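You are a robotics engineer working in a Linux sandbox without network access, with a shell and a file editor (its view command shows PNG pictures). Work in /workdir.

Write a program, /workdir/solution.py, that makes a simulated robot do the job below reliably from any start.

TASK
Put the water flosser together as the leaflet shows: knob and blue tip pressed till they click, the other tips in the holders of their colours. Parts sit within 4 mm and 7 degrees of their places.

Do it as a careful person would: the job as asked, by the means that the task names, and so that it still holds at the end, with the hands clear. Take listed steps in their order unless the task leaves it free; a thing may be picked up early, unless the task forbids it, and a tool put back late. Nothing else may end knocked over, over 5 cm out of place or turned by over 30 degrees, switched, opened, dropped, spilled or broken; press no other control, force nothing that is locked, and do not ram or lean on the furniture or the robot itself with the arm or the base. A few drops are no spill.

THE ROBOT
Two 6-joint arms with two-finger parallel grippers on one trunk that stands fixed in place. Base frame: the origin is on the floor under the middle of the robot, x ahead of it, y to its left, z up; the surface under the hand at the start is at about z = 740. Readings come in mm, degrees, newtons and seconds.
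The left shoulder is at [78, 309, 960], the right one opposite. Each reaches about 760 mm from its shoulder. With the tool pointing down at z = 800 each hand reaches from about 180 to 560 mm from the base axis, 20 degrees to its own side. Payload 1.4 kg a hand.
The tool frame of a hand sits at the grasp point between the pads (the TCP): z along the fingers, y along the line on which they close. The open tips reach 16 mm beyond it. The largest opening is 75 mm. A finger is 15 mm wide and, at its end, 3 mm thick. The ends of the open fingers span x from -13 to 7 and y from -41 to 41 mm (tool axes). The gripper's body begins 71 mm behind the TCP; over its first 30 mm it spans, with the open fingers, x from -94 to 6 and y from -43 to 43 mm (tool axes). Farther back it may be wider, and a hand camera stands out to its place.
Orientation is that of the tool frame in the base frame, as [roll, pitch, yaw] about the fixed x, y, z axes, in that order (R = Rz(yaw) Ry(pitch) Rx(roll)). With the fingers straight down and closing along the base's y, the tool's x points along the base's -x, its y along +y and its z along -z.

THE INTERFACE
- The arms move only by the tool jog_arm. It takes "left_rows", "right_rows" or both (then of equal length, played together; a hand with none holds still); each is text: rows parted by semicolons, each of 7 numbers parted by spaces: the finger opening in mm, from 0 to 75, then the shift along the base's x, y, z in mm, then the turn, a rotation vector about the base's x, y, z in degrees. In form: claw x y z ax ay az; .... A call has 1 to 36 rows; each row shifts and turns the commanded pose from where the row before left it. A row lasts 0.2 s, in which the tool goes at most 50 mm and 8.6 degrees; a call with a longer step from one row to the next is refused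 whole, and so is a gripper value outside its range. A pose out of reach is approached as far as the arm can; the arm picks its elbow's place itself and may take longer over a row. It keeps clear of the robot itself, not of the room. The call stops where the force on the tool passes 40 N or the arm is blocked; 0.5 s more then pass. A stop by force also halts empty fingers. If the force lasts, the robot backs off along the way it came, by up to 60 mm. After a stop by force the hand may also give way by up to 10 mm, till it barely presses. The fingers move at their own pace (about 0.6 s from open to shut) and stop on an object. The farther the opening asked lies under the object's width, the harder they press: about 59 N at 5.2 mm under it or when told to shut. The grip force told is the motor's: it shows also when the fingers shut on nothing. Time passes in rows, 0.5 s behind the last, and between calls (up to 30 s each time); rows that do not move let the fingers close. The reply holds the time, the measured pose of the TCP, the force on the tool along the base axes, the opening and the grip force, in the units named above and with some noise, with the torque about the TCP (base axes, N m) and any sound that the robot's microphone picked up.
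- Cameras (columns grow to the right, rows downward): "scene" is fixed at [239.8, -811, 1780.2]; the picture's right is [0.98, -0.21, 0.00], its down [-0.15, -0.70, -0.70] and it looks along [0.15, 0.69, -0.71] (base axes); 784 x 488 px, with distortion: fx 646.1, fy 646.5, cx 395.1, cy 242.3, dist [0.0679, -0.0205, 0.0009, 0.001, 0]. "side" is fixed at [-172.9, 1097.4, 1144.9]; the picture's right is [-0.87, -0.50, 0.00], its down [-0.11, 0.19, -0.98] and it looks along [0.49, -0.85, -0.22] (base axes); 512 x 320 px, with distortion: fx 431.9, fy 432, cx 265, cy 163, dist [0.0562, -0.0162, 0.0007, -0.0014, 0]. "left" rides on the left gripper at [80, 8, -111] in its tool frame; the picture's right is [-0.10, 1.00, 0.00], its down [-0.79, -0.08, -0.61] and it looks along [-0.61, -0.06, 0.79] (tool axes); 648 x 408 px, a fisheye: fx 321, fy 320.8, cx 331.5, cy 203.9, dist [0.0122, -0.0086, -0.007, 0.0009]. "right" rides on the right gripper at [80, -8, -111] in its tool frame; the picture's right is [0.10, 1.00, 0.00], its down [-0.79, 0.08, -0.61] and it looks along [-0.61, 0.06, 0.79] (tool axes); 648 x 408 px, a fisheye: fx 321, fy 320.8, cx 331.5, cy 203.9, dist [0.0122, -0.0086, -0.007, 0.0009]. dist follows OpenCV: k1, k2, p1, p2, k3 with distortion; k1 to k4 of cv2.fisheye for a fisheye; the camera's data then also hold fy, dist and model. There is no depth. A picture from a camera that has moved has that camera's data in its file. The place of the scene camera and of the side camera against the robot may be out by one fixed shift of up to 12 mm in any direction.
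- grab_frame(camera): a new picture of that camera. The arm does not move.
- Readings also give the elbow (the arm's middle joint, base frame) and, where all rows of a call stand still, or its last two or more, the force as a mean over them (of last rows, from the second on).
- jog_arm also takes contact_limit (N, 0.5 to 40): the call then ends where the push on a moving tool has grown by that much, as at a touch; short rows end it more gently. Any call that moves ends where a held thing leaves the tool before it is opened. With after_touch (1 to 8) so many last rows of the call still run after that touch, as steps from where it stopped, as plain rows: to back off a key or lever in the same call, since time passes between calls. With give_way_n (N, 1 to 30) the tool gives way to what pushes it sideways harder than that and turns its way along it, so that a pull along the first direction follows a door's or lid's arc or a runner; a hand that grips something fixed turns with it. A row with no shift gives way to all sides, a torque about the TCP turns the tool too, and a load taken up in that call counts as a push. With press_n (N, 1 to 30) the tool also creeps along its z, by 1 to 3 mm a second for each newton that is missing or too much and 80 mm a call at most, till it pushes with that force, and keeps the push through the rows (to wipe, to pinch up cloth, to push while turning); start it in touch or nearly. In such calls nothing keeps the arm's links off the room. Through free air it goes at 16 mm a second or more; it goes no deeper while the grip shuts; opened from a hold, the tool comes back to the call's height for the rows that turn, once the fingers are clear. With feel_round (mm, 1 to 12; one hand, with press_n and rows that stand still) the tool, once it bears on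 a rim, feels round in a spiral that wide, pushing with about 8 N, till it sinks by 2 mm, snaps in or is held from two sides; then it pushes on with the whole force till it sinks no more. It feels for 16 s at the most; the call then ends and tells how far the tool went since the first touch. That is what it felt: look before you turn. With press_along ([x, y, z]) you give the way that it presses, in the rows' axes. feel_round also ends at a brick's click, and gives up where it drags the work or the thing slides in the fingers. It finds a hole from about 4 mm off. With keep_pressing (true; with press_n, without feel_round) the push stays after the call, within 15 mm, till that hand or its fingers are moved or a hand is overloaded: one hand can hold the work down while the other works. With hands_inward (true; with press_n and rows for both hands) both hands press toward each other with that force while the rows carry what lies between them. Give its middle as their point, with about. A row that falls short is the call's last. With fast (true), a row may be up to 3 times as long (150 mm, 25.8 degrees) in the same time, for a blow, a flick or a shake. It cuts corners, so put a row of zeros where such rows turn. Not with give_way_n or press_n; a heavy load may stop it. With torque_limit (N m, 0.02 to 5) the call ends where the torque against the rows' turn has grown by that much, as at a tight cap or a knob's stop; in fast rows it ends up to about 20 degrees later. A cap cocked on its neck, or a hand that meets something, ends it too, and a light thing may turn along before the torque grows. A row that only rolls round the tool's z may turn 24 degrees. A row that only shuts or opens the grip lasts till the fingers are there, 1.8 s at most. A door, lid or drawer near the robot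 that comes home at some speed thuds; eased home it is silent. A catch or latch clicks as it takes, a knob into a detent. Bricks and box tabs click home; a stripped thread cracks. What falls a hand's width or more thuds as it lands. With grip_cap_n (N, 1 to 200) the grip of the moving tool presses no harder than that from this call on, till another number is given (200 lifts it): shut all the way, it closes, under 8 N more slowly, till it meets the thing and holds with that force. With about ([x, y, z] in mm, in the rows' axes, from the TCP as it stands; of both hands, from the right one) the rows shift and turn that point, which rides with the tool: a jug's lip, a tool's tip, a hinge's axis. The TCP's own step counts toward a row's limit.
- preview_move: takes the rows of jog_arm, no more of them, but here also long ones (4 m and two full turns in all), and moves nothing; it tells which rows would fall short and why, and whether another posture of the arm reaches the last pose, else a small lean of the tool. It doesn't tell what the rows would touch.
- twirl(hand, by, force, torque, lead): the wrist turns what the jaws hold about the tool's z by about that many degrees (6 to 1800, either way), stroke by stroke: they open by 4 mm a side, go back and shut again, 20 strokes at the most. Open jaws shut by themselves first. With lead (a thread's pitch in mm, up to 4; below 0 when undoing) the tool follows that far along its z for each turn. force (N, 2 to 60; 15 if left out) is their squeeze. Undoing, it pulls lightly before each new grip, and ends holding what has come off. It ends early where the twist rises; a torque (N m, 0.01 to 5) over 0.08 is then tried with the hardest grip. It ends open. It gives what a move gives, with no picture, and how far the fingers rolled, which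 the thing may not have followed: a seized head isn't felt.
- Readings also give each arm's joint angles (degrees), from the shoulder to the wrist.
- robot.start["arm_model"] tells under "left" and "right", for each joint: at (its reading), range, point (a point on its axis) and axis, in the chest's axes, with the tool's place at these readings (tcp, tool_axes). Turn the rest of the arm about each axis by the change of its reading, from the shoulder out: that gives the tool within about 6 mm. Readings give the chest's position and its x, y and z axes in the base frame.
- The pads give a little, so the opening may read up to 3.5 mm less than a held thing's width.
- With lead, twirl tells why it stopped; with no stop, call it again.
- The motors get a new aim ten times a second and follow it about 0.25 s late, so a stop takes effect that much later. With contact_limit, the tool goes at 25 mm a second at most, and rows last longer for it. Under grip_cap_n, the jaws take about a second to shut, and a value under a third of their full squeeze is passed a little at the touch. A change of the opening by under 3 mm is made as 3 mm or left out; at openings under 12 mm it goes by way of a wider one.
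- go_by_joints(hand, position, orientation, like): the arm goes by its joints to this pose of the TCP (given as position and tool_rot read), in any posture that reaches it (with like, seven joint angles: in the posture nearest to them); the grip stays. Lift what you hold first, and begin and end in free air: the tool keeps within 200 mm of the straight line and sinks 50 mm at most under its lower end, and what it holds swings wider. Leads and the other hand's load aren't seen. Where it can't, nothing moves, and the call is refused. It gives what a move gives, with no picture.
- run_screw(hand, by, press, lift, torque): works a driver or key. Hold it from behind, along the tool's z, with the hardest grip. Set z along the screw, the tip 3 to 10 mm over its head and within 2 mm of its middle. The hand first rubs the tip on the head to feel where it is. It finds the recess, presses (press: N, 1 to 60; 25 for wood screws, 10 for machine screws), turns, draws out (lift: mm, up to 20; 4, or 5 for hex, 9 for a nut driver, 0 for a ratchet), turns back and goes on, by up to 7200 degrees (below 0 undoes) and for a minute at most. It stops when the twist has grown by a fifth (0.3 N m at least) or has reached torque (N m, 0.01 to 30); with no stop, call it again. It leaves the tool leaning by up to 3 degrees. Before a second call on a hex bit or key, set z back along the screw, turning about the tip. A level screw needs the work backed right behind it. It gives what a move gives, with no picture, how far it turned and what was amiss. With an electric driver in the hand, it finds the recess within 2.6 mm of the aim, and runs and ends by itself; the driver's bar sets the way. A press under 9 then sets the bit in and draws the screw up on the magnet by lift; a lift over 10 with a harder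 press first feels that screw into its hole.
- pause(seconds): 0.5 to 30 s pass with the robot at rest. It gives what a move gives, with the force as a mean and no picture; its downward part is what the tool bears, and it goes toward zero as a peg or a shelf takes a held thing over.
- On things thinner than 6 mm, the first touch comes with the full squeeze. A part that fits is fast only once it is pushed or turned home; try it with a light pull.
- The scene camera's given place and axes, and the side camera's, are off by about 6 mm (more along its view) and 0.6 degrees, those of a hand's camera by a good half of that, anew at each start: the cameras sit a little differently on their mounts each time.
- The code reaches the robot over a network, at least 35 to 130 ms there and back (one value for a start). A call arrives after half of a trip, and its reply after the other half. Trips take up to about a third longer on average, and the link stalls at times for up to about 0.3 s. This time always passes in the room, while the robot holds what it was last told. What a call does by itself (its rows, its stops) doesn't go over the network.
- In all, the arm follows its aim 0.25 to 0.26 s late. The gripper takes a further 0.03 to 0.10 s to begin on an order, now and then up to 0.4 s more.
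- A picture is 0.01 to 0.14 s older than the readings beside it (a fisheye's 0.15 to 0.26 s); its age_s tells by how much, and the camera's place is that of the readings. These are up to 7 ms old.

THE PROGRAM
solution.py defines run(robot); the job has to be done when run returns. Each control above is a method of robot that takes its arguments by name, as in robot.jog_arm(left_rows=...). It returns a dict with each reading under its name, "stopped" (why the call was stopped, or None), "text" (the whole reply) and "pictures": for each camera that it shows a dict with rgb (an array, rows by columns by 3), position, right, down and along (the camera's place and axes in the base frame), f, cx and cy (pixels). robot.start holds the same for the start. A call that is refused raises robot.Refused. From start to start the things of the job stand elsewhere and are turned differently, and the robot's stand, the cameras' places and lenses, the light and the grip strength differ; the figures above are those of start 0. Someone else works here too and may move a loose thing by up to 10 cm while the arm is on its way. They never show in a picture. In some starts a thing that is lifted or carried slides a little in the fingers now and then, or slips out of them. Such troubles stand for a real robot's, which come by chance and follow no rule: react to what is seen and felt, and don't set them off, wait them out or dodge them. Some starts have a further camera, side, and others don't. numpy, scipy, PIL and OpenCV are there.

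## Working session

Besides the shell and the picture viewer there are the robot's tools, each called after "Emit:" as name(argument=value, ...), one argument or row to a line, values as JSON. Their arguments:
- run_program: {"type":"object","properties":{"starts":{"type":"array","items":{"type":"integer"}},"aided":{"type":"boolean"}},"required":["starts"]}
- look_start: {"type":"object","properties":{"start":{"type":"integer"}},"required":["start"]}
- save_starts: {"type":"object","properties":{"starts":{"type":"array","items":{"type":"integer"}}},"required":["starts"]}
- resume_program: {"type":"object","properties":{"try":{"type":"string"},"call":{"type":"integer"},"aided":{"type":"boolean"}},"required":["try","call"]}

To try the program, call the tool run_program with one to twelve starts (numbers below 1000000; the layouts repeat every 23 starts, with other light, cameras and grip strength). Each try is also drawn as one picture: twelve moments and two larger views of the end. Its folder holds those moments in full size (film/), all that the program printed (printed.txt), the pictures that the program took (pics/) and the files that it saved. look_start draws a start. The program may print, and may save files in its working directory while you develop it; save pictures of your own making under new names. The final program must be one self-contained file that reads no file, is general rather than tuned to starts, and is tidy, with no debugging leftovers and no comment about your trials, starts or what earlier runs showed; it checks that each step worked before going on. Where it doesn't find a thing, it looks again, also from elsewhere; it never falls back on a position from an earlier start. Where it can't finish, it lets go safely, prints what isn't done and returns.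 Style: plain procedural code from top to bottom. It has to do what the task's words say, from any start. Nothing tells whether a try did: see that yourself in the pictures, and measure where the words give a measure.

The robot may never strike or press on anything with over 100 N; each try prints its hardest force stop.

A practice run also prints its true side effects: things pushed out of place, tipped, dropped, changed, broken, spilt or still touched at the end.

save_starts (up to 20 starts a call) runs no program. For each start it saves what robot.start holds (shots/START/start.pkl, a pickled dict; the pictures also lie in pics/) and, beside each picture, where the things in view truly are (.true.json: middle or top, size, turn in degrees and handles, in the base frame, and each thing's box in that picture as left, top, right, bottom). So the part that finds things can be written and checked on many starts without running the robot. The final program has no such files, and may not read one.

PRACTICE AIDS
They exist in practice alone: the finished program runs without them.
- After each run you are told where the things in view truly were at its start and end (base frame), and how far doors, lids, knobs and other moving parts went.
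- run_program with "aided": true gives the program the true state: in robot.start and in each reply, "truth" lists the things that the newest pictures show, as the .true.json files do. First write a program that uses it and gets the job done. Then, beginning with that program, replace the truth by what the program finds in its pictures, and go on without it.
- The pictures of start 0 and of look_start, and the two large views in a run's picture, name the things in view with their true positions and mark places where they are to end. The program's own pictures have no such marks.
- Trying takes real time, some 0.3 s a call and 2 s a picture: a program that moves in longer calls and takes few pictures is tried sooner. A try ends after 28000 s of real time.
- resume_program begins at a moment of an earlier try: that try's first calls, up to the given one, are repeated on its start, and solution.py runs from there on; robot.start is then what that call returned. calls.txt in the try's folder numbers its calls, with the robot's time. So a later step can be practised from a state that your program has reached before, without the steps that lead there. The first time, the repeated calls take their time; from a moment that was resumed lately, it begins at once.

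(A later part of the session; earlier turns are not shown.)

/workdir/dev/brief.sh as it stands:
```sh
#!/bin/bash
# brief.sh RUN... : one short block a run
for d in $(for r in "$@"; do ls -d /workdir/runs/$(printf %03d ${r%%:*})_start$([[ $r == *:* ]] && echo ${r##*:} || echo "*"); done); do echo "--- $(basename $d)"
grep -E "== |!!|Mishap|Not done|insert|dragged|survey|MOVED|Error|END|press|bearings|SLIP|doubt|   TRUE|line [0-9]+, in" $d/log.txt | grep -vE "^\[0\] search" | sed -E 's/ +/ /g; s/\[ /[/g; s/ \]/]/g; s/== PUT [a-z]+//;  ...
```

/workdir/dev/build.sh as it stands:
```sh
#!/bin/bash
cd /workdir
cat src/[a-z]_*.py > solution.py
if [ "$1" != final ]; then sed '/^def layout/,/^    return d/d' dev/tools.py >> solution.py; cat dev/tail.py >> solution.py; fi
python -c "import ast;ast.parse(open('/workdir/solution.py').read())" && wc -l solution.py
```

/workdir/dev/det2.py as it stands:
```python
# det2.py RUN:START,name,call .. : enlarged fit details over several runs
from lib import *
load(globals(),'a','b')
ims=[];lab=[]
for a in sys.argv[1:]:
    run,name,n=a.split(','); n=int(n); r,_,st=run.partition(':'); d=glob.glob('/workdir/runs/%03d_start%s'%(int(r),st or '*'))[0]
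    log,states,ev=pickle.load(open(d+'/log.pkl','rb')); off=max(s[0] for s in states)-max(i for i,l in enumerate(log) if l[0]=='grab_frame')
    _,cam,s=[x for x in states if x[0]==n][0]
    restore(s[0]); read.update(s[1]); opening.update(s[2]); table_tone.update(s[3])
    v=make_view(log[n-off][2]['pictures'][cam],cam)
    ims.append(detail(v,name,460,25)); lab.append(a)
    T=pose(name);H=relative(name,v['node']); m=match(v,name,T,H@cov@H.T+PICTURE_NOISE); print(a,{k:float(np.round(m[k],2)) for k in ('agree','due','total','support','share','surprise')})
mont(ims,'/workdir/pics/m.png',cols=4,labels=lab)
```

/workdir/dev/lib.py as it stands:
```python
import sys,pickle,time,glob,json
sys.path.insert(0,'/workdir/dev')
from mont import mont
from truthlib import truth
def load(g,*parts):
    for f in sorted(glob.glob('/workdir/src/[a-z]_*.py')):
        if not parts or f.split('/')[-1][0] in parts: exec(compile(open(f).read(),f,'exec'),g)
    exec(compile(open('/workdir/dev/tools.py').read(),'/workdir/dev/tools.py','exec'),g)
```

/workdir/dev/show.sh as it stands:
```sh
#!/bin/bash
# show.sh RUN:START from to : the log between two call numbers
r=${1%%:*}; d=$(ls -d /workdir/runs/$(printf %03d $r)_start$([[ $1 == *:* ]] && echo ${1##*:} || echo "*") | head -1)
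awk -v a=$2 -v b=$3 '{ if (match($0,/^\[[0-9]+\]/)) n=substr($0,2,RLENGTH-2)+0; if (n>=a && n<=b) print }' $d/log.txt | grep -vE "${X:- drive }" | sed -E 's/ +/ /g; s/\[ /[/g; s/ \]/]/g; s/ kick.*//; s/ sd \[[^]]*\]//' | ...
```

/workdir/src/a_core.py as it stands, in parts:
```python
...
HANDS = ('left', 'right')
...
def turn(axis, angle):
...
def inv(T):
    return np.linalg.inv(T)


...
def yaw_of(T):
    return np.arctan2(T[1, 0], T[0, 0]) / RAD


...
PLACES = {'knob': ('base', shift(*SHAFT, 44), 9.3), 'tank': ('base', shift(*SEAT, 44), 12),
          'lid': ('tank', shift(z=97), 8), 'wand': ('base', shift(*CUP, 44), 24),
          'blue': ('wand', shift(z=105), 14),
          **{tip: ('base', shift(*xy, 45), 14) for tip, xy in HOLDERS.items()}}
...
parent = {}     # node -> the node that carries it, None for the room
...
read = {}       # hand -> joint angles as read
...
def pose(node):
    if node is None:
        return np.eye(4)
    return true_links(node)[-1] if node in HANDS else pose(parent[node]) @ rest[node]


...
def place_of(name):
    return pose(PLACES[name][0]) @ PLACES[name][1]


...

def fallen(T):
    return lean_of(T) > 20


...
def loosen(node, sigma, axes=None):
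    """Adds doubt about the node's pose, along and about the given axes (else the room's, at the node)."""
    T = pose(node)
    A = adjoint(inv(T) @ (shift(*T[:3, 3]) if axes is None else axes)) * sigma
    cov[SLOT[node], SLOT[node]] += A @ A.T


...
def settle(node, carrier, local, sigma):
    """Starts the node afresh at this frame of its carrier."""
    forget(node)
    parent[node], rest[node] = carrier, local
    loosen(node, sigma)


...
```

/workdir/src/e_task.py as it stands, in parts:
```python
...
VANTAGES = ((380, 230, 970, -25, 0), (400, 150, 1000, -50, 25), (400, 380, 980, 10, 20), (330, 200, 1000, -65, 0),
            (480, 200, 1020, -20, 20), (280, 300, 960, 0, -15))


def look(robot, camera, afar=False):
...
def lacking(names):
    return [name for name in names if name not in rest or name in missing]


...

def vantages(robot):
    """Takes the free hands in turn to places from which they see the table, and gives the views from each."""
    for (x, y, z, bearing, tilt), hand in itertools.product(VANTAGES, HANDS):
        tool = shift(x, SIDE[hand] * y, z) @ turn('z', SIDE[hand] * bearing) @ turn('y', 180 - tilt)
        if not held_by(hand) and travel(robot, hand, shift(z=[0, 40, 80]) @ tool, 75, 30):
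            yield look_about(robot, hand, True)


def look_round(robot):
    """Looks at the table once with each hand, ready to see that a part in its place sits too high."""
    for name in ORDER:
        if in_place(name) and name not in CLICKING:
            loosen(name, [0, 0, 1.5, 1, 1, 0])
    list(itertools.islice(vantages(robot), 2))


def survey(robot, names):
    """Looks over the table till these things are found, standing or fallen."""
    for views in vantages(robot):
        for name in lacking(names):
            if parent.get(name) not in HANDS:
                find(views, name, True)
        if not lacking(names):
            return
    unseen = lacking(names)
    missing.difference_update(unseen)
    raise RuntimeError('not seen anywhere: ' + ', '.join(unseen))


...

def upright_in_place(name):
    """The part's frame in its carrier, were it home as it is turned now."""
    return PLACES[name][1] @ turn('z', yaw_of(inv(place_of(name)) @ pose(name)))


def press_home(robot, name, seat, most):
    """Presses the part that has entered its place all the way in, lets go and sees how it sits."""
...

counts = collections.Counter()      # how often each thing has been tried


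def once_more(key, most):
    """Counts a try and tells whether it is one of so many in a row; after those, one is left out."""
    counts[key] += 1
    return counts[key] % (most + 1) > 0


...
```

View /workdir/pics/m.png

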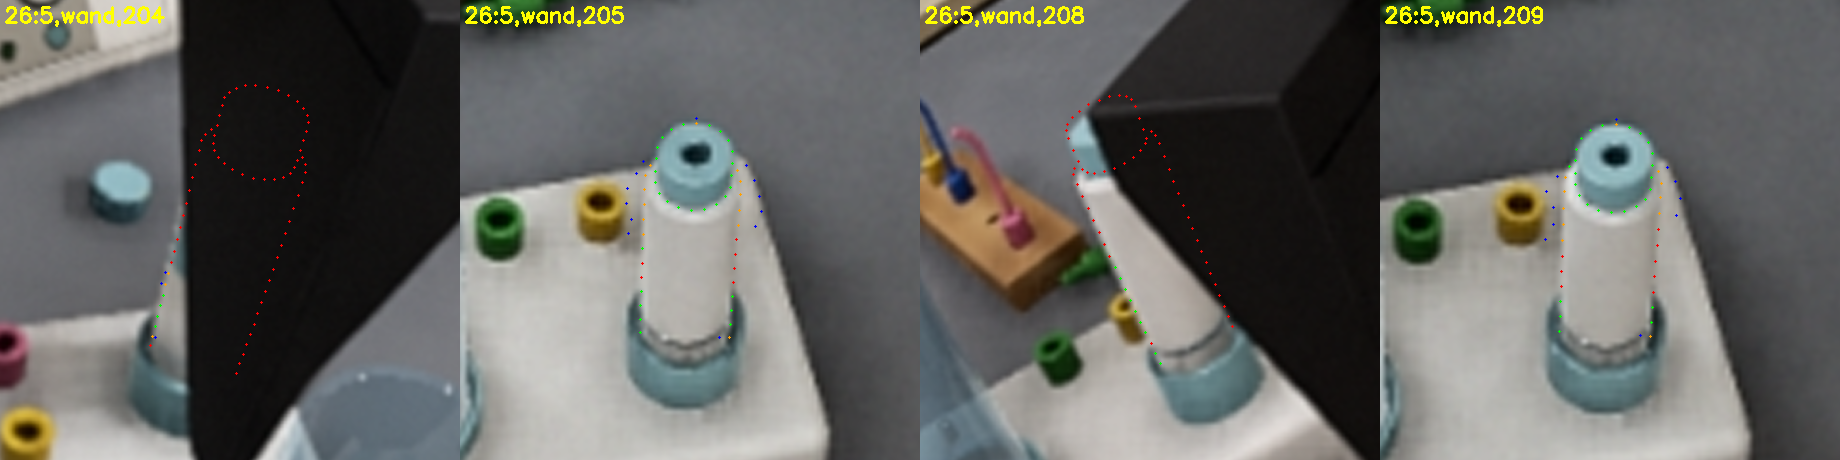

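```bash
cd /workdir; python - <<'E'
p='src/e_task.py'; s=open(p).read()
s=s.replace('''            (480, 200, 1020, -20, 20), (280, 300, 960, 0, -15))
''','''            (480, 200, 1020, -20, 20), (280, 300, 960, 0, -15))
counts = collections.Counter()      # how often each thing has been tried
''')
s=s.replace('''counts = collections.Counter()      # how often each thing has been tried


def once_more''','''def once_more''')
s=s.replace('''def vantages(robot):
    """Takes the free hands in turn to places from which they see the table, and gives the views from each."""
    for (x, y, z, bearing, tilt), hand in itertools.product(VANTAGES, HANDS):
''','''def vantages(robot, first=0):
    """Takes the free hands in turn to places from which they see the table, and gives the views from each."""
    places = list(itertools.product(VANTAGES, HANDS))
    for (x, y, z, bearing, tilt), hand in places[first:] + places[:first]:
''')
s=s.replace('''            loosen(name, [0, 0, 1.5, 1, 1, 0])''','''            settle(name, parent[name], upright_in_place(name), [.7, .7, 1.7, 1, 1, .1])''')
s=s.replace('''    for views in vantages(robot):
        for name in lacking(names):''','''    counts['surveys'] += 1
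    for views in vantages(robot, (counts['surveys'] - 1) % 6):
        for name in lacking(names):''')
s=s.replace('''def upright_in_place(name):
    """The part's frame in its carrier, were it home as it is turned now."""
    return PLACES[name][1] @ turn('z', yaw_of(inv(place_of(name)) @ pose(name)))


''','')
open(p,'w').write(s)
p='src/a_core.py'; s=open(p).read()
s=s.replace('''def fallen(T):''','''def upright_in_place(name):
    """The part's frame in its carrier, were it home as it is turned now."""
    return PLACES[name][1] @ turn('z', yaw_of(inv(place_of(name)) @ pose(name)))


def fallen(T):''')
open(p,'w').write(s)
E
dev/build.sh; python -m pyflakes solution.py 2>/dev/null | head
```

```text
2006 solution.py
```

Emit:
run_program(
  starts=[142,143,144,145,146,147,148,149,150,151,152,153],
)

```text
start 142: the program ran to its end; ended at 622 s after 419 calls; force stops 0; side effects: none; picture: runs/028_start142/film.png
truly, at the start (base frame, mm): flosser base middle [626.0, 19.0, 774.0], turned 93.0 degrees; flosser tank middle [374.0, -171.0, 792.0], turned -120.0 degrees; flosser tank lid middle [625.0, -365.0, 752.0], turned 60.0 degrees; flosser wand middle [442.0, 50.0, 799.0], turned 15.0 degrees; pink flosser tip middle [402.0, 120.0, 792.0], turned -113.0 degrees; yellow flosser tip middle [454.0, 244.0, 792.0], turned -113.0 degrees; green flosser tip middle [419.0, 161.0, 792.0], turned -113.0 degrees; pressure knob middle [484.0, -197.0, 748.0], turned -121.0 degrees; blue flosser tip middle [436.0, 203.0, 792.0], turned -113.0 degrees; tip block middle [429.0, 181.0, 750.0], turned -113.0 degrees
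truly, at the end (base frame, mm): flosser base middle [536.0, 42.0, 774.0], turned -85.0 degrees; flosser tank middle [563.0, -7.0, 836.0], turned -110.0 degrees; flosser tank lid middle [563.0, -7.0, 894.0], turned 104.0 degrees; flosser wand middle [554.0, 96.0, 843.0], turned 35.0 degrees; pink flosser tip middle [491.0, 112.0, 831.0], turned -133.0 degrees; yellow flosser tip middle [495.0, 77.0, 831.0], turned -151.0 degrees; green flosser tip middle [496.0, 40.0, 831.0], turned -118.0 degrees; pressure knob middle [503.0, -16.0, 792.0], turned -116.0 degrees; blue flosser tip middle [552.0, 97.0, 935.0], turned -120.0 degrees; tip block middle [428.0, 180.0, 750.0], turned -113.0 degrees
The flosser is put together.

start 143: the program ran to its end; ended at 561 s after 393 calls; force stops 0; side effects: none; picture: runs/028_start143/film.png
truly, at the start (base frame, mm): flosser base middle [423.0, 122.0, 774.0], turned 159.0 degrees; flosser tank middle [366.0, -54.0, 792.0], turned 40.0 degrees; flosser tank lid middle [522.0, -162.0, 752.0], turned -167.0 degrees; flosser wand middle [432.0, 293.0, 799.0], turned 163.0 degrees; pink flosser tip middle [495.0, 317.0, 792.0], turned -95.0 degrees; yellow flosser tip middle [506.0, 451.0, 792.0], turned -95.0 degrees; green flosser tip middle [498.0, 361.0, 792.0], turned -95.0 degrees; pressure knob middle [586.0, 12.0, 748.0], turned 68.0 degrees; blue flosser tip middle [502.0, 406.0, 792.0], turned -95.0 degrees; tip block middle [502.0, 384.0, 750.0], turned -95.0 degrees
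truly, at the end (base frame, mm): flosser base middle [435.0, 110.0, 774.0], turned -86.0 degrees; flosser tank middle [460.0, 60.0, 836.0], turned 56.0 degrees; flosser tank lid middle [460.0, 59.0, 894.0], turned -140.0 degrees; flosser wand middle [453.0, 163.0, 843.0], turned 148.0 degrees; pink flosser tip middle [391.0, 180.0, 831.0], turned -146.0 degrees; yellow flosser tip middle [394.0, 144.0, 831.0], turned -158.0 degrees; green flosser tip middle [395.0, 108.0, 831.0], turned -121.0 degrees; pressure knob middle [401.0, 52.0, 792.0], turned 78.0 degrees; blue flosser tip middle [451.0, 164.0, 935.0], turned -115.0 degrees; tip block middle [502.0, 383.0, 750.0], turned -95.0 degrees
The flosser is put together.

start 144: the program ran to its end; ended at 580 s after 387 calls; force stops 0; side effects: none; picture: runs/028_start144/film.png
truly, at the start (base frame, mm): flosser base middle [538.0, 86.0, 774.0], turned -58.0 degrees; flosser tank middle [459.0, -190.0, 792.0], turned -121.0 degrees; flosser tank lid middle [556.0, -119.0, 752.0], turned -5.0 degrees; flosser wand middle [387.0, -4.0, 799.0], turned 87.0 degrees; pink flosser tip middle [364.0, 174.0, 792.0], turned -73.0 degrees; yellow flosser tip middle [324.0, 303.0, 792.0], turned -73.0 degrees; green flosser tip middle [350.0, 217.0, 792.0], turned -73.0 degrees; pressure knob middle [365.0, -84.0, 748.0], turned -47.0 degrees; blue flosser tip middle [337.0, 260.0, 792.0], turned -73.0 degrees; tip block middle [346.0, 239.0, 750.0], turned -73.0 degrees
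truly, at the end (base frame, mm): flosser base middle [484.0, 63.0, 774.0], turned -55.0 degrees; flosser tank middle [532.0, 33.0, 836.0], turned -98.0 degrees; flosser tank lid middle [532.0, 33.0, 894.0], turned 13.0 degrees; flosser wand middle [472.0, 118.0, 843.0], turned 97.0 degrees; pink flosser tip middle [411.0, 101.0, 831.0], turned -146.0 degrees; yellow flosser tip middle [431.0, 72.0, 831.0], turned -139.0 degrees; green flosser tip middle [452.0, 41.0, 831.0], turned -90.0 degrees; pressure knob middle [485.0, -4.0, 792.0], turned -39.0 degrees; blue flosser tip middle [470.0, 118.0, 935.0], turned -109.0 degrees; tip block middle [345.0, 239.0, 750.0], turned -73.0 degrees
The flosser is put together.

start 145: the program ran to its end; ended at 544 s after 374 calls; force stops 0; side effects: none; picture: runs/028_start145/film.png
truly, at the start (base frame, mm): flosser base middle [522.0, 42.0, 774.0], turned -118.0 degrees; flosser tank middle [463.0, -261.0, 792.0], turned 168.0 degrees; flosser tank lid middle [634.0, -169.0, 752.0], turned 96.0 degrees; flosser wand middle [736.0, 225.0, 799.0], turned 81.0 degrees; pink flosser tip middle [515.0, 249.0, 792.0], turned -95.0 degrees; yellow flosser tip middle [527.0, 383.0, 792.0], turned -95.0 degrees; green flosser tip middle [519.0, 294.0, 792.0], turned -95.0 degrees; pressure knob middle [705.0, -187.0, 748.0], turned -79.0 degrees; blue flosser tip middle [523.0, 339.0, 792.0], turned -95.0 degrees; tip block middle [523.0, 316.0, 750.0], turned -95.0 degrees
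truly, at the end (base frame, mm): flosser base middle [514.0, 8.0, 774.0], turned -60.0 degrees; flosser tank middle [559.0, -27.0, 836.0], turned -110.0 degrees; flosser tank lid middle [558.0, -28.0, 894.0], turned 171.0 degrees; flosser wand middle [507.0, 64.0, 843.0], turned 69.0 degrees; pink flosser tip middle [444.0, 52.0, 831.0], turned -126.0 degrees; yellow flosser tip middle [462.0, 21.0, 831.0], turned -138.0 degrees; green flosser tip middle [480.0, -10.0, 831.0], turned -125.0 degrees; pressure knob middle [508.0, -59.0, 792.0], turned 17.0 degrees; blue flosser tip middle [506.0, 65.0, 935.0], turned -126.0 degrees; tip block middle [522.0, 316.0, 750.0], turned -95.0 degrees
The flosser is put together.

start 146: the program ran to its end; ended at 508 s after 358 calls; force stops 0; side effects: none; picture: runs/028_start146/film.png
truly, at the start (base frame, mm): flosser base middle [520.0, 23.0, 774.0], turned -139.0 degrees; flosser tank middle [337.0, -91.0, 792.0], turned -14.0 degrees; flosser tank lid middle [427.0, -238.0, 752.0], turned 56.0 degrees; flosser wand middle [438.0, 171.0, 799.0], turned -158.0 degrees; pink flosser tip middle [379.0, 246.0, 792.0], turned -65.0 degrees; yellow flosser tip middle [323.0, 368.0, 792.0], turned -65.0 degrees; green flosser tip middle [361.0, 287.0, 792.0], turned -65.0 degrees; pressure knob middle [305.0, 71.0, 748.0], turned 139.0 degrees; blue flosser tip middle [342.0, 328.0, 792.0], turned -65.0 degrees; tip block middle [353.0, 308.0, 750.0], turned -65.0 degrees
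truly, at the end (base frame, mm): flosser base middle [480.0, 13.0, 774.0], turned -84.0 degrees; flosser tank middle [506.0, -36.0, 836.0], turned -22.0 degrees; flosser tank lid middle [507.0, -36.0, 894.0], turned 75.0 degrees; flosser wand middle [496.0, 67.0, 843.0], turned -170.0 degrees; pink flosser tip middle [434.0, 82.0, 831.0], turned -132.0 degrees; yellow flosser tip middle [438.0, 47.0, 831.0], turned -167.0 degrees; green flosser tip middle [440.0, 10.0, 831.0], turned -119.0 degrees; pressure knob middle [448.0, -45.0, 792.0], turned 114.0 degrees; blue flosser tip middle [494.0, 68.0, 935.0], turned -121.0 degrees; tip block middle [355.0, 307.0, 750.0], turned -66.0 degrees
The flosser is put together.

start 147: the program ran to its end; ended at 545 s after 392 calls; force stops 0; side effects: none; picture: runs/028_start147/film.png
truly, at the start (base frame, mm): flosser base middle [336.0, -26.0, 774.0], turned 109.0 degrees; flosser tank middle [539.0, -33.0, 792.0], turned 180.0 degrees; flosser tank lid middle [438.0, -276.0, 752.0], turned -77.0 degrees; flosser wand middle [342.0, 200.0, 799.0], turned 27.0 degrees; pink flosser tip middle [493.0, 99.0, 792.0], turned -112.0 degrees; yellow flosser tip middle [543.0, 224.0, 792.0], turned -112.0 degrees; green flosser tip middle [510.0, 141.0, 792.0], turned -112.0 degrees; pressure knob middle [288.0, -281.0, 748.0], turned -86.0 degrees; blue flosser tip middle [526.0, 182.0, 792.0], turned -112.0 degrees; tip block middle [520.0, 161.0, 750.0], turned -112.0 degrees
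truly, at the end (base frame, mm): flosser base middle [336.0, -26.0, 774.0], turned 109.0 degrees; flosser tank middle [299.0, 17.0, 836.0], turned -106.0 degrees; flosser tank lid middle [299.0, 16.0, 894.0], turned -22.0 degrees; flosser wand middle [332.0, -82.0, 843.0], turned -8.0 degrees; pink flosser tip middle [395.0, -80.0, 831.0], turned -162.0 degrees; yellow flosser tip middle [384.0, -46.0, 831.0], turned -168.0 degrees; green flosser tip middle [371.0, -13.0, 831.0], turned -132.0 degrees; pressure knob middle [355.0, 38.0, 792.0], turned -56.0 degrees; blue flosser tip middle [331.0, -80.0, 935.0], turned -143.0 degrees; tip block middle [518.0, 159.0, 750.0], turned -112.0 degrees
The flosser is put together.

start 148: the program ran to its end; ended at 509 s after 372 calls; force stops 0; side effects: none; picture: runs/028_start148/film.png
truly, at the start (base frame, mm): flosser base middle [634.0, -6.0, 774.0], turned -72.0 degrees; flosser tank middle [468.0, -267.0, 792.0], turned -159.0 degrees; flosser tank lid middle [639.0, -193.0, 752.0], turned -63.0 degrees; flosser wand middle [486.0, 399.0, 799.0], turned 129.0 degrees; pink flosser tip middle [471.0, 135.0, 792.0], turned -99.0 degrees; yellow flosser tip middle [492.0, 269.0, 792.0], turned -99.0 degrees; green flosser tip middle [478.0, 180.0, 792.0], turned -99.0 degrees; pressure knob middle [472.0, -120.0, 748.0], turned -58.0 degrees; blue flosser tip middle [485.0, 224.0, 792.0], turned -99.0 degrees; tip block middle [483.0, 202.0, 750.0], turned -99.0 degrees
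truly, at the end (base frame, mm): flosser base middle [557.0, -5.0, 774.0], turned -54.0 degrees; flosser tank middle [605.0, -34.0, 836.0], turned -135.0 degrees; flosser tank lid middle [604.0, -34.0, 894.0], turned -51.0 degrees; flosser wand middle [544.0, 50.0, 843.0], turned 91.0 degrees; pink flosser tip middle [482.0, 32.0, 831.0], turned -138.0 degrees; yellow flosser tip middle [504.0, 2.0, 831.0], turned -132.0 degrees; green flosser tip middle [525.0, -27.0, 831.0], turned -120.0 degrees; pressure knob middle [559.0, -72.0, 792.0], turned -56.0 degrees; blue flosser tip middle [542.0, 51.0, 935.0], turned -126.0 degrees; tip block middle [485.0, 200.0, 750.0], turned -99.0 degrees
The flosser is put together.

start 149: the program ran to its end; ended at 541 s after 389 calls; force stops 0; side effects: none; picture: runs/028_start149/film.png
truly, at the start (base frame, mm): flosser base middle [630.0, 131.0, 774.0], turned -85.0 degrees; flosser tank middle [479.0, 106.0, 792.0], turned 163.0 degrees; flosser tank lid middle [527.0, -53.0, 752.0], turned 0.0 degrees; flosser wand middle [696.0, 309.0, 799.0], turned -32.0 degrees; pink flosser tip middle [423.0, 242.0, 792.0], turned -88.0 degrees; yellow flosser tip middle [417.0, 377.0, 792.0], turned -88.0 degrees; green flosser tip middle [421.0, 287.0, 792.0], turned -88.0 degrees; pressure knob middle [511.0, 33.0, 748.0], turned 8.0 degrees; blue flosser tip middle [419.0, 332.0, 792.0], turned -88.0 degrees; tip block middle [422.0, 309.0, 750.0], turned -88.0 degrees
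truly, at the end (base frame, mm): flosser base middle [567.0, 204.0, 774.0], turned -79.0 degrees; flosser tank middle [600.0, 157.0, 836.0], turned 170.0 degrees; flosser tank lid middle [600.0, 157.0, 894.0], turned 23.0 degrees; flosser wand middle [578.0, 259.0, 843.0], turned -37.0 degrees; pink flosser tip middle [515.0, 269.0, 831.0], turned -127.0 degrees; yellow flosser tip middle [522.0, 234.0, 831.0], turned -133.0 degrees; green flosser tip middle [528.0, 197.0, 831.0], turned -109.0 degrees; pressure knob middle [540.0, 143.0, 792.0], turned 32.0 degrees; blue flosser tip middle [577.0, 259.0, 935.0], turned -90.0 degrees; tip block middle [422.0, 309.0, 750.0], turned -88.0 degrees
The flosser is put together.

start 150: the program ran to its end; ended at 476 s after 341 calls; force stops 0; side effects: none; picture: runs/028_start150/film.png
truly, at the start (base frame, mm): flosser base middle [500.0, 66.0, 774.0], turned -39.0 degrees; flosser tank middle [443.0, -113.0, 792.0], turned 155.0 degrees; flosser tank lid middle [713.0, 75.0, 752.0], turned -91.0 degrees; flosser wand middle [659.0, 264.0, 799.0], turned -142.0 degrees; pink flosser tip middle [468.0, 274.0, 792.0], turned -128.0 degrees; yellow flosser tip middle [551.0, 380.0, 792.0], turned -128.0 degrees; green flosser tip middle [496.0, 309.0, 792.0], turned -128.0 degrees; pressure knob middle [667.0, 148.0, 748.0], turned 21.0 degrees; blue flosser tip middle [523.0, 344.0, 792.0], turned -128.0 degrees; tip block middle [511.0, 326.0, 750.0], turned -128.0 degrees
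truly, at the end (base frame, mm): flosser base middle [500.0, 66.0, 774.0], turned -39.0 degrees; flosser tank middle [554.0, 50.0, 836.0], turned 175.0 degrees; flosser tank lid middle [554.0, 50.0, 894.0], turned -86.0 degrees; flosser wand middle [473.0, 116.0, 843.0], turned -164.0 degrees; pink flosser tip middle [419.0, 83.0, 831.0], turned -136.0 degrees; yellow flosser tip middle [446.0, 60.0, 831.0], turned -130.0 degrees; green flosser tip middle [474.0, 36.0, 831.0], turned -77.0 degrees; pressure knob middle [518.0, 2.0, 792.0], turned 35.0 degrees; blue flosser tip middle [472.0, 117.0, 935.0], turned -118.0 degrees; tip block middle [511.0, 326.0, 750.0], turned -128.0 degrees
The flosser is put together.

start 151: the program ran to its end; ended at 519 s after 365 calls; force stops 0; side effects: none; picture: runs/028_start151/film.png
truly, at the start (base frame, mm): flosser base middle [498.0, 94.0, 774.0], turned 105.0 degrees; flosser tank middle [495.0, -241.0, 792.0], turned 95.0 degrees; flosser tank lid middle [333.0, -245.0, 752.0], turned -33.0 degrees; flosser wand middle [621.0, 225.0, 799.0], turned 98.0 degrees; pink flosser tip middle [376.0, 303.0, 792.0], turned -66.0 degrees; yellow flosser tip middle [320.0, 426.0, 792.0], turned -66.0 degrees; green flosser tip middle [357.0, 344.0, 792.0], turned -66.0 degrees; pressure knob middle [370.0, -66.0, 748.0], turned 40.0 degrees; blue flosser tip middle [339.0, 385.0, 792.0], turned -66.0 degrees; tip block middle [350.0, 366.0, 750.0], turned -66.0 degrees
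truly, at the end (base frame, mm): flosser base middle [460.0, 81.0, 774.0], turned -13.0 degrees; flosser tank middle [515.0, 91.0, 836.0], turned 124.0 degrees; flosser tank lid middle [514.0, 91.0, 894.0], turned 25.0 degrees; flosser wand middle [413.0, 115.0, 843.0], turned 79.0 degrees; pink flosser tip middle [379.0, 61.0, 831.0], turned -103.0 degrees; yellow flosser tip middle [415.0, 52.0, 831.0], turned -103.0 degrees; green flosser tip middle [449.0, 44.0, 831.0], turned -85.0 degrees; pressure knob middle [505.0, 32.0, 792.0], turned 33.0 degrees; blue flosser tip middle [412.0, 115.0, 935.0], turned -115.0 degrees; tip block middle [348.0, 365.0, 750.0], turned -65.0 degrees
The flosser is put together.

start 152: the program ran to its end; ended at 746 s after 486 calls; force stops 0; side effects: none; picture: runs/028_start152/film.png
truly, at the start (base frame, mm): flosser base middle [420.0, -138.0, 774.0], turned 49.0 degrees; flosser tank middle [475.0, -396.0, 792.0], turned -17.0 degrees; flosser tank lid middle [377.0, -323.0, 752.0], turned 40.0 degrees; flosser wand middle [461.0, 153.0, 799.0], turned 53.0 degrees; pink flosser tip middle [386.0, 70.0, 792.0], turned -91.0 degrees; yellow flosser tip middle [388.0, 205.0, 792.0], turned -91.0 degrees; green flosser tip middle [387.0, 115.0, 792.0], turned -91.0 degrees; pressure knob middle [672.0, -122.0, 748.0], turned 26.0 degrees; blue flosser tip middle [387.0, 160.0, 792.0], turned -91.0 degrees; tip block middle [389.0, 138.0, 750.0], turned -91.0 degrees
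truly, at the end (base frame, mm): flosser base middle [445.0, -131.0, 774.0], turned -65.0 degrees; flosser tank middle [487.0, -169.0, 836.0], turned 14.0 degrees; flosser tank lid middle [487.0, -168.0, 894.0], turned 60.0 degrees; flosser wand middle [443.0, -75.0, 843.0], turned 30.0 degrees; pink flosser tip middle [380.0, -80.0, 831.0], turned -161.0 degrees; yellow flosser tip middle [395.0, -113.0, 831.0], turned -143.0 degrees; green flosser tip middle [410.0, -146.0, 831.0], turned -136.0 degrees; pressure knob middle [434.0, -197.0, 792.0], turned 73.0 degrees; blue flosser tip middle [442.0, -75.0, 935.0], turned -65.0 degrees; tip block middle [389.0, 139.0, 750.0], turned -92.0 degrees
The flosser is put together.

start 153: the program ran to its end; ended at 699 s after 484 calls; force stops 0; side effects: none; picture: runs/028_start153/film.png
truly, at the start (base frame, mm): flosser base middle [521.0, -63.0, 774.0], turned 169.0 degrees; flosser tank middle [490.0, 99.0, 792.0], turned 158.0 degrees; flosser tank lid middle [283.0, -16.0, 752.0], turned -80.0 degrees; flosser wand middle [484.0, 309.0, 799.0], turned -119.0 degrees; pink flosser tip middle [358.0, 260.0, 792.0], turned -69.0 degrees; yellow flosser tip middle [310.0, 386.0, 792.0], turned -69.0 degrees; green flosser tip middle [342.0, 302.0, 792.0], turned -69.0 degrees; pressure knob middle [257.0, -85.0, 748.0], turned -30.0 degrees; blue flosser tip middle [326.0, 344.0, 792.0], turned -69.0 degrees; tip block middle [335.0, 324.0, 750.0], turned -69.0 degrees
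truly, at the end (base frame, mm): flosser base middle [436.0, -83.0, 774.0], turned -72.0 degrees; flosser tank middle [473.0, -126.0, 836.0], turned 142.0 degrees; flosser tank lid middle [472.0, -126.0, 894.0], turned -121.0 degrees; flosser wand middle [441.0, -26.0, 843.0], turned -159.0 degrees; pink flosser tip middle [378.0, -25.0, 831.0], turned -163.0 degrees; yellow flosser tip middle [389.0, -59.0, 831.0], turned -157.0 degrees; green flosser tip middle [399.0, -94.0, 831.0], turned -107.0 degrees; pressure knob middle [417.0, -147.0, 792.0], turned -82.0 degrees; blue flosser tip middle [440.0, -26.0, 935.0], turned -137.0 degrees; tip block middle [336.0, 322.0, 750.0], turned -69.0 degrees
The flosser is put together.
```

```bash
cd /workdir; W=1100 dev/brief.sh 28 | sed -E 's/dragged \[[^]]*\]/dr/g; s/\[[0-9]+\] ROUND/ROUND/; s/ROUND\[.knob[^]]*\]//'
```

```text
--- 028_start142
 [8] base R50/40: 2.9 [33] dr no; [33] base L50/40: 4.3 [52] dr no; [52] base L50/30: 1.9 [69] dr no; [69] knob R 4/20: 4.7 ins <snap> pr5 OK; [109] tank L55/40: 1.6 [125] SLIP tank left [1.8 -1.2 -5.9] agree 68 192 ins pr3 OK; [155] lid R14/40: 3.1 ins OK; [197] wand L62/30: 1.2 ins OK; [240] blue L42/30: 4.8 ins <snap> pr6 OK; [300] green L42/20: 3.5 ins OK; [334] yellow L42/40: 4.3 ins OK; [382] pink L42/40: 4.4 ins OK; [418] ROUND[] [419] END real 772 s 

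--- 028_start143
 [8] knob L 4/30: 5.3 Mishap: the knob was not where it had been [20] search base True [20] survey no; [20] base L50/20: 1.7 [39] dr no; [39] knob R 4/40: 5.3 ins <snap> pr4 OK; [90] tank L55/20: 1.2 ins OK; [132] lid R14/30: 2.8 ins OK; [168] wand L62/20: 1.2 ins OK; [209] blue L42/30: 3.9 ins <snap> pr5 OK; [255] green L42/20: 3.5 ins OK; [303] yellow L42/40: 4.5 ins OK; [337] pink L42/40: 4.5 ins OK; [392] ROUND[] [393] END real 699 s 

--- 028_start144
 [24] survey [24] knob L 4/30: 5.4 Mishap: the knob was not where it had been [37] search knob True (([446.5, -68. , 739.1]), 3) MOVED 73 [37] survey no; [37] base L50/20: 1.0 [55] dr no; [55] knob R 4/20: 4.6 ins <snap> pr5 OK; [103] tank R55/30: 1.3 ins OK; [137] lid R14/40: 3.1 ins OK; [171] wand L62/20: 1.2 [194] SLIP wand left [0.4 -0. -7.9] agree 74 87 ins OK; [211] blue L42/30: 4.2 ins <snap> pr4 OK; [259] green L42/20: 3.7 ins OK; [301] yellow L42/30: 4.4 ins OK; [335] pink L42/30: 4.5 ins OK; [386] ROUND[] [387] END real 709 s 

--- 028_start145
 [8] knob R 4/50: 6.6 ins <snap> pr5 OK; [49] tank R55/30: 1.3 ins OK; [87] lid R14/30: 3.0 ins OK; [130] base L50/20: 1.6 [156] dr no; [156] wand L62/50: 2.2 ins OK; [185] blue L42/30: 4.3 ins <snap> pr5 OK; [222] green L42/30: 3.5 ins OK; [268] yellow L42/40: 3.7 ins OK; [314] pink L42/40: 3.8 ins OK; [373] ROUND[] [374] END real 663 s 

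--- 028_start146
 [8] base L50/30: 1.8 [27] dr no; [27] knob R 4/20: 4.0 ins <snap> pr6 OK; [78] tank R55/20: 1.2 ins OK; [114] lid R14/30: 2.9 ins OK; [145] wand L62/20: 1.2 ins OK; [184] blue L42/30: 4.8 ins <snap> pr5 OK; [229] green L42/20: 3.7 ins OK; [264] yellow L42/30: 5.4 ins OK; [306] pink L42/40: 5.1 ins OK; [357] ROUND[] [358] END real 660 s 

--- 028_start147
 [8] knob R 4/10: 4.5 ins <snap> pr6 OK; [56] tank R55/20: 1.2 [78] SLIP tank right [0. -2.2 -34.4] agree 53 126 [79] !! jog_arm stopped in row 8 (right hand): the held thing left the tool [] Mishap: the tank slipped out of the right hand [80] bearings [0. -0. 0.1 -0. 0. 0.1] [84] search tank True (([501.3, -4.7, 766.7]), 73) MOVED 96 [84] survey no; [84] tank L75/55:10.8 Mishap: the tank was not where it had been [87] tank R55/50: 4.0 [104] SLIP tank right [0.2 0.5 -0.6] agree 112 149 [106] SLIP tank right [-1.1 3.8 -1.2] agree 82 150 ins pr3 OK; [143] lid R14/30: 2.8 ins OK; [176] wand L62/20: 1.2 ins OK; [211] blue L42/30: 3.7 ins <snap> pr5 OK; [260] green L42/20: 3.5 ins OK; [300] yellow L42/20: 4.5 ins OK; [338] pink L42/20: 5.0 ins OK; [391] ROUND[] [392] END real 673 s 

--- 028_start148
 [8] base L50/40: 1.9 [26] dr no; [26] knob R 4/20: 4.6 ins <snap> pr6 OK; [74] tank R55/40: 1.6 ins OK; [119] lid R14/40: 3.2 ins OK; [162] wand L62/30: 1.2 ins OK; [204] blue L42/30: 5.5 ins <snap> pr4 OK; [258] green L42/30: 3.5 ins OK; [289] yellow L42/40: 3.7 ins OK; [322] pink L42/30: 3.8 ins OK; [371] ROUND[] [372] END real 660 s 

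--- 028_start149
 [8] base L50/30: 1.6 [35] dr no; [35] knob L 4/10: 5.2 ins <snap> pr6 OK; [88] tank L55/30: 1.2 ins OK; [135] lid L14/30: 2.9 ins OK; [177] wand L62/40: 1.5 ins OK; [228] blue L42/30: 4.5 ins <snap> pr4 OK; [269] green L42/20: 3.5 ins OK; [307] yellow L42/40: 4.7 ins OK; [339] pink L42/40: 4.9 ins OK; [388] ROUND[] [389] END real 675 s 

--- 028_start150
 [8] knob L 4/40: 6.6 ins pr1 <snap> pr5 OK; [52] tank L55/30: 1.3 ins OK; [99] lid L14/50: 4.8 [114] SLIP lid left [2.8 -2. -1.1] agree 63 68 ins OK; [133] wand L62/30: 1.2 ins OK; [179] blue L42/30: 4.5 ins <snap> pr6 OK; [223] green L42/20: 4.3 ins OK; [256] yellow L42/30: 4.4 ins OK; [300] pink L42/30: 4.0 ins OK; [340] ROUND[] [341] END real 608 s 

--- 028_start151
 [8] base L50/20: 1.7 [29] dr no; [29] knob L 4/20: 4.5 ins <snap> pr7 OK; [72] tank R55/40: 1.6 ins pr2 OK; [115] lid L14/40: 3.4 ins OK; [152] wand L62/30: 1.2 ins OK; [193] blue L42/20: 3.7 ins <snap> pr5 OK; [235] green L42/30: 4.2 ins OK; [270] yellow L42/30: 4.8 ins OK; [308] pink L42/30: 3.9 ins OK; [364] ROUND[] [365] END real 668 s 

--- 028_start152
 [8] base R50/10: 1.7 [27] dr no; [27] knob R 4/40: 6.6 [91] SLIP knob right [-12.1 -5.5 -0.7] agree 15 39 [96] SLIP knob right [-12. -6.3 2.3] agree 19 37 ins [112] SLIP knob right [-15.4 -5.1 3.9] agree 18 41 pr1 ins pr10 no; [139] knob R 4/10: 2.8 Mishap: the knob was not where it had been [151] search knob True (([448.4, -195.2, 788.2]), 12) MOVED 16 [151] survey no; [151] knob R 4/30: 5.7 [167] SLIP knob right [-0.1 1.4 0.7] agree 33 40 ins <snap> pr7 OK; [188] tank R55/20: 1.2 ins OK; [236] lid R14/20: 2.9 ins OK; [272] wand L62/30: 1.2 ins OK; [302] blue R42/30: 4.9 ins <snap> pr4 OK; [350] green L42/30: 3.8 ins OK; [401] yellow L42/30: 4.0 ins OK; [447] pink L42/30: 4.3 ins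 OK; [485] ROUND[] [486] END real 834 s 

--- 028_start153
 Mishap: not seen anywhere: blue, green [56] base R50/20: 1.9 [78] dr green:NONE no; [78] knob R 4/20: 4.1 Mishap: the knob was not where it had been [89] search knob True (([246.2, -148.2, 739.9]), 0) MOVED 74 [89] search green True (([401.1, -89. , 781.]), 10) MOVED 406 [89] survey no; [89] knob R 4/ 0: 5.1 [97] !! jog_arm None ["right hand out of reach, approached as far as the arm can: row 5 (row 5: the arm would meet the robot's body; short by 4.0 mm and 0.0 degrees)"] [139] SLIP knob right [0.3 1.3 4.] agree 30 30 ins <snap> pr8 OK; [167] tank R55/30: 1.3 ins pr2 OK; [227] lid R14/20: 2.9 ins OK; [275] wand L62/20: 1.2 ins OK; [317] blue L42/30: 4.7 ins <snap> pr4 OK; [358] search green True (([349.7, 313.4, 746.3]), 1) MOVED 402 [358] survey no; [358] green L42/20: 3.6 ins OK; [403] yellow L42/30: 5.0 ins OK; [438] pink L42/30: 4.3 ins OK; [483] ROUND[] [484] END real 780 s 
```

View /workdir/runs/028_start152/film.png

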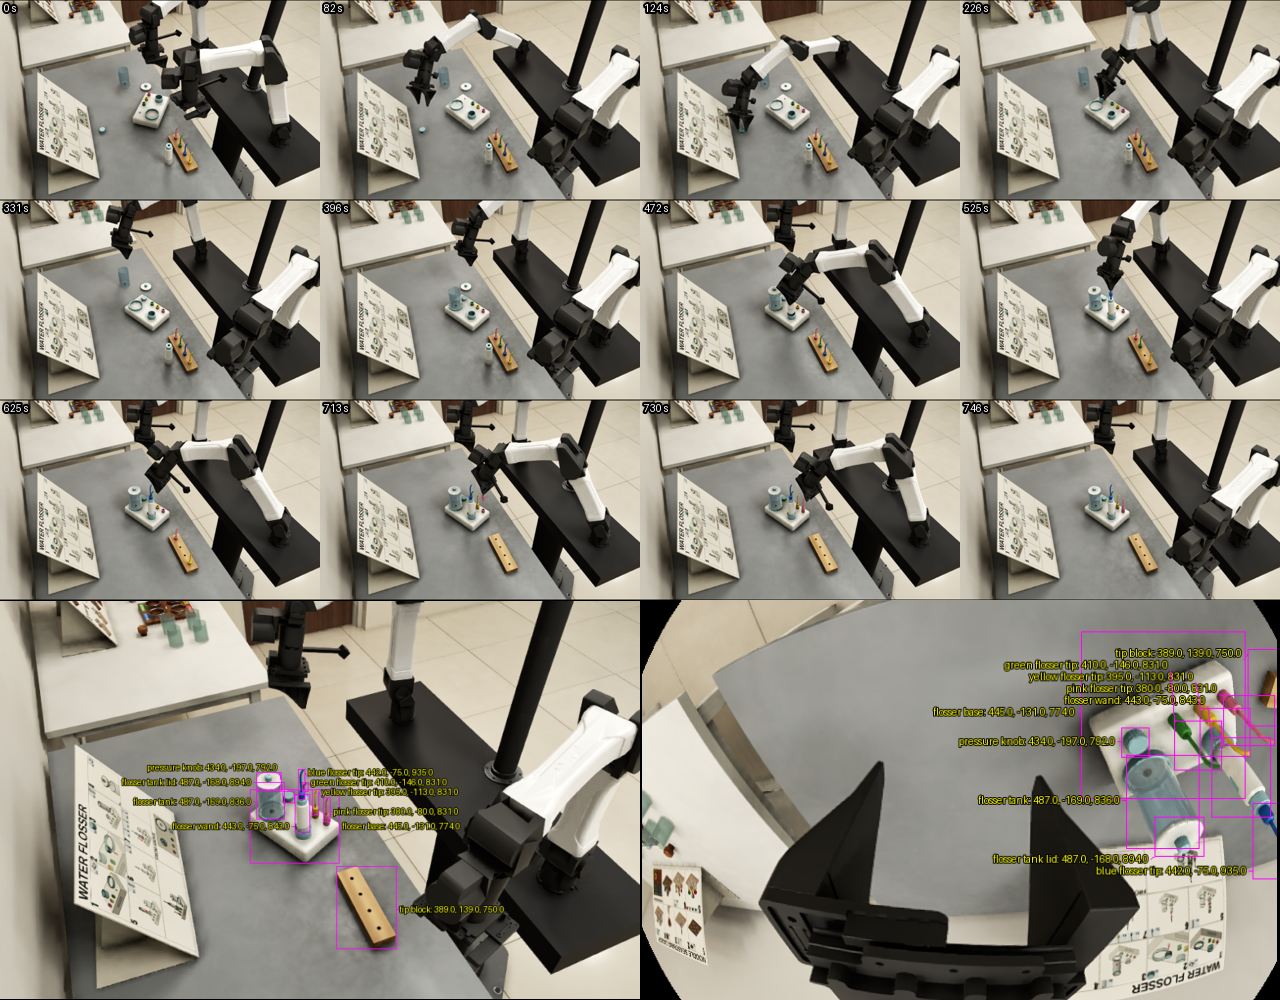

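```bash
cd /workdir; SEEN=1 W=210 dev/show.sh 28:152 27 139 | grep -vE " home |fingers" | sed -E 's/ (blo|lea|tan|wan|lid|blu|gre|yel|pin):-?[0-9.]+//g' | cut -c1-170
```

```text
[27] look scene bas:0.8 kno:1.0
[27] dragged [441.6 -139.4 -65.9] 
[27] == STEP knob False
[27] == TAKE knob R 4/40: 6.6 
[29] look right kno:0.9 | in tool [52.5 -0.7 148.1] axis [-36.8 -0.2 -43.9]
[30] look scene bas:0.8 kno:0.9
[32] look right bas:0.2 kno:1.0 | in tool [2.1 -2.2 90.3] axis [-36.6 0.1 -44.1]
[34] look right kno:1.0 | in tool [0. 0.9 52.5] axis [-36.4 -0.1 -44.3]
[36] look right kno:0.5 | in tool [8.4 0.5 21.8] axis [-37.3 -0.2 -43.5]
[49] look right kno:0.6 | in tool [7.8 0.1 22.6] axis [-38.4 1.8 -42.5]
[62] look right kno:0.5 | in tool [9.9 -1. 22.8] axis [-40. 3.9 -40.9]
[75] look right kno:0.6 | in tool [8.8 -0.9 22.1] axis [-40.1 4.6 -40.6]
[76] claw (0, 200) 24.6 53.9
[77] look right kno:0.5 | at [241.1 80.5 -46.8] lean 2.4 | in tool [8. -0.1 22.7] axis [-40.5 2.8 -40.4]
[79] look right kno:0.9 | at [242.8 80.4 -6.3] lean 1.8 | in tool [8.3 -0.3 21.9] axis [-41.5 4.4 -39.2]
[79] == PUT knob
[81] look right bas:0.9 kno:0.9 | at [-1.2 -0.7 78.7] lean 0.1 | in tool [8.6 -0.4 20.9] axis [-41.9 4.6 -38.8]
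[82] look scene bas:0.8 | at [-1.3 -0.7 78.7] lean 0.1
[84] look right bas:0.8 kno:0.8 | at [10.4 2.8 34.6] lean 3.4 | in tool [8.6 -0.5 20.7] axis [-42.1 4.6 -38.6]
[86] look scene bas:0.8 | at [2.6 1. 15.8] lean 1.2
[87] look right bas:0.8 kno:0.3 | at [3.3 2.8 16.9] lean 1.1 | in tool [8.6 -0.6 20.9] axis [-42.4 4.9 -38.3]
[91] SLIP knob right [-12.1 -5.5 -0.7] agree 15 39
[91] look right bas:0.8 kno:0.6 | at [3.2 -2.1 12.6] lean 5.2 | in tool [10.5 -2.1 22.8] axis [-39.6 6.4 -41.]
[96] SLIP knob right [-12. -6.3 2.3] agree 19 37
[96] look right bas:0.8 kno:0.5 | at [1.3 -2. 14.1] lean 5.5 | in tool [10.9 -4.2 21.7] axis [-39.4 7.3 -41.]
[109] look right bas:0.8 kno:0.3 | at [-0.9 0.2 16.7] lean 6.5 | in tool [13.5 -3.7 18.2] axis [-39. 7.4 -41.3]
[109] insert, gap 7.4
[112] SLIP knob right [-15.4 -5.1 3.9] agree 18 41
[112] look right bas:0.9 kno:0.6 | at [-6.9 -1.7 9.] lean 6.1 | in tool [16.4 -3.6 10.9] axis [-46.1 8.4 -32.9]
[113] press calls 1 at [-7.3 -1.6 9.1] F [1.4, 0.3, 3.9] [-0.01, -0.04, 0.03]
[114] look right bas:0.9 kno:0.7 | at [-9.9 -2.6 9.8] lean 6.5 | in tool [17.4 -3.5 8.7] axis [-46.4 8.5 -32.5]
[118] look scene bas:0.8 | at [4. -0.5 16.3] lean 1.2
[119] look right bas:0.8 kno:-0.1 | at [2.2 1.2 15.3] lean 0.9 | in tool [17.4 -3.5 8.7] axis [-46.4 8.5 -32.5]
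[121] look right bas:0.8 kno:-0.1 | at [2.4 0.1 15.2] lean 1.0 | in tool [17.4 -3.5 8.7] axis [-46.4 8.5 -32.5]
[121] insert, gap 5.9
[124] nudged base right [1.1 1.3 -1.1] agree 296 298
[124] look right bas:0.8 kno:0.4 | at [-0. -0.7 3.2] lean 4.8 | in tool [22.2 -4. 9.3] axis [-49.8 8.8 -26.9]
[134] press calls 10 at [-5.2 -0.8 -2.6] F [-4.3, -3.7, 14.1] [0.14, -0.28, 0.06]
[136] claw (40.5,) 40.5 0.1
[138] look right bas:0.8 kno:0.4 | at [-0.5 1.1 7.1] lean 1.3
[139] look scene bas:0.8 kno:-0.1 | at [-0.5 1. 7.1] lean 1.3
[139] == STEP knob False
[139] == TAKE knob R 4/10: 2.8 
```

```bash
cd /workdir; X='zzz' W=250 dev/show.sh 28:152 35 76 | grep -E "home|drive" | cut -c1-150; cd dev; python det2.py 28:152,knob,36 28:152,knob,75 28:152,knob,79 28:152,knob,81 28:152,knob,87 28:152,knob,91 28:152,knob,96 28:152,knob,109 28:152,knob,112 28:152,knob,119 28:152,knob,124 28:152,knob,138
```

```text
[35] drive r n2 go [15.1 17.8 -20.2] res [0.2 -0.1 -1.1] dq [-0.04 0.11 0.06 -0.25 -0.06 0.12] F [-12. -3.1 2.1]
[48] home [-1.9 -1.4 -1.9] calls 12 res [2.2 0.1 3.5]
[61] home [-1.3 0. -1.9] calls 12 res [2.3 -0.4 3.6]
[74] home [-1.6 -0.3 -3.1] calls 12 res [1.6 0.2 2.]
28:152,knob,36 {'agree': 29.0, 'due': 36.0, 'total': 83.0, 'support': 0.97, 'share': 0.5, 'surprise': 0.68}
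28:152,knob,75 {'agree': 31.0, 'due': 36.0, 'total': 83.0, 'support': 0.86, 'share': 0.53, 'surprise': 0.47}
28:152,knob,79 {'agree': 51.0, 'due': 52.0, 'total': 82.0, 'support': 0.98, 'share': 0.89, 'surprise': 3.03}
28:152,knob,81 {'agree': 48.0, 'due': 52.0, 'total': 83.0, 'support': 0.92, 'share': 0.83, 'surprise': 3.27}
28:152,knob,87 {'agree': 19.0, 'due': 55.0, 'total': 83.0, 'support': 1.0, 'share': 0.33, 'surprise': 1.58}
28:152,knob,91 {'agree': 39.0, 'due': 64.0, 'total': 83.0, 'support': 0.89, 'share': 0.61, 'surprise': 3.07}
28:152,knob,96 {'agree': 33.0, 'due': 69.0, 'total': 83.0, 'support': 0.87, 'share': 0.48, 'surprise': 4.13}
28:152,knob,109 {'agree': 20.0, 'due': 64.0, 'total': 86.0, 'support': 1.0, 'share': 0.31, 'surprise': 3.74}
28:152,knob,112 {'agree': 40.0, 'due': 59.0, 'total': 88.0, 'support': 0.89, 'share': 0.65, 'surprise': 1.92}
28:152,knob,119 {'agree': 17.0, 'due': 55.0, 'total': 88.0, 'support': 0.89, 'share': 0.28, 'surprise': 1.78}
28:152,knob,124 {'agree': 27.0, 'due': 66.0, 'total': 88.0, 'support': 0.82, 'share': 0.41, 'surprise': 1.29}
28:152,knob,138 {'agree': 23.0, 'due': 64.0, 'total': 64.0, 'support': 0.74, 'share': 0.36, 'surprise': 0.45}
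```

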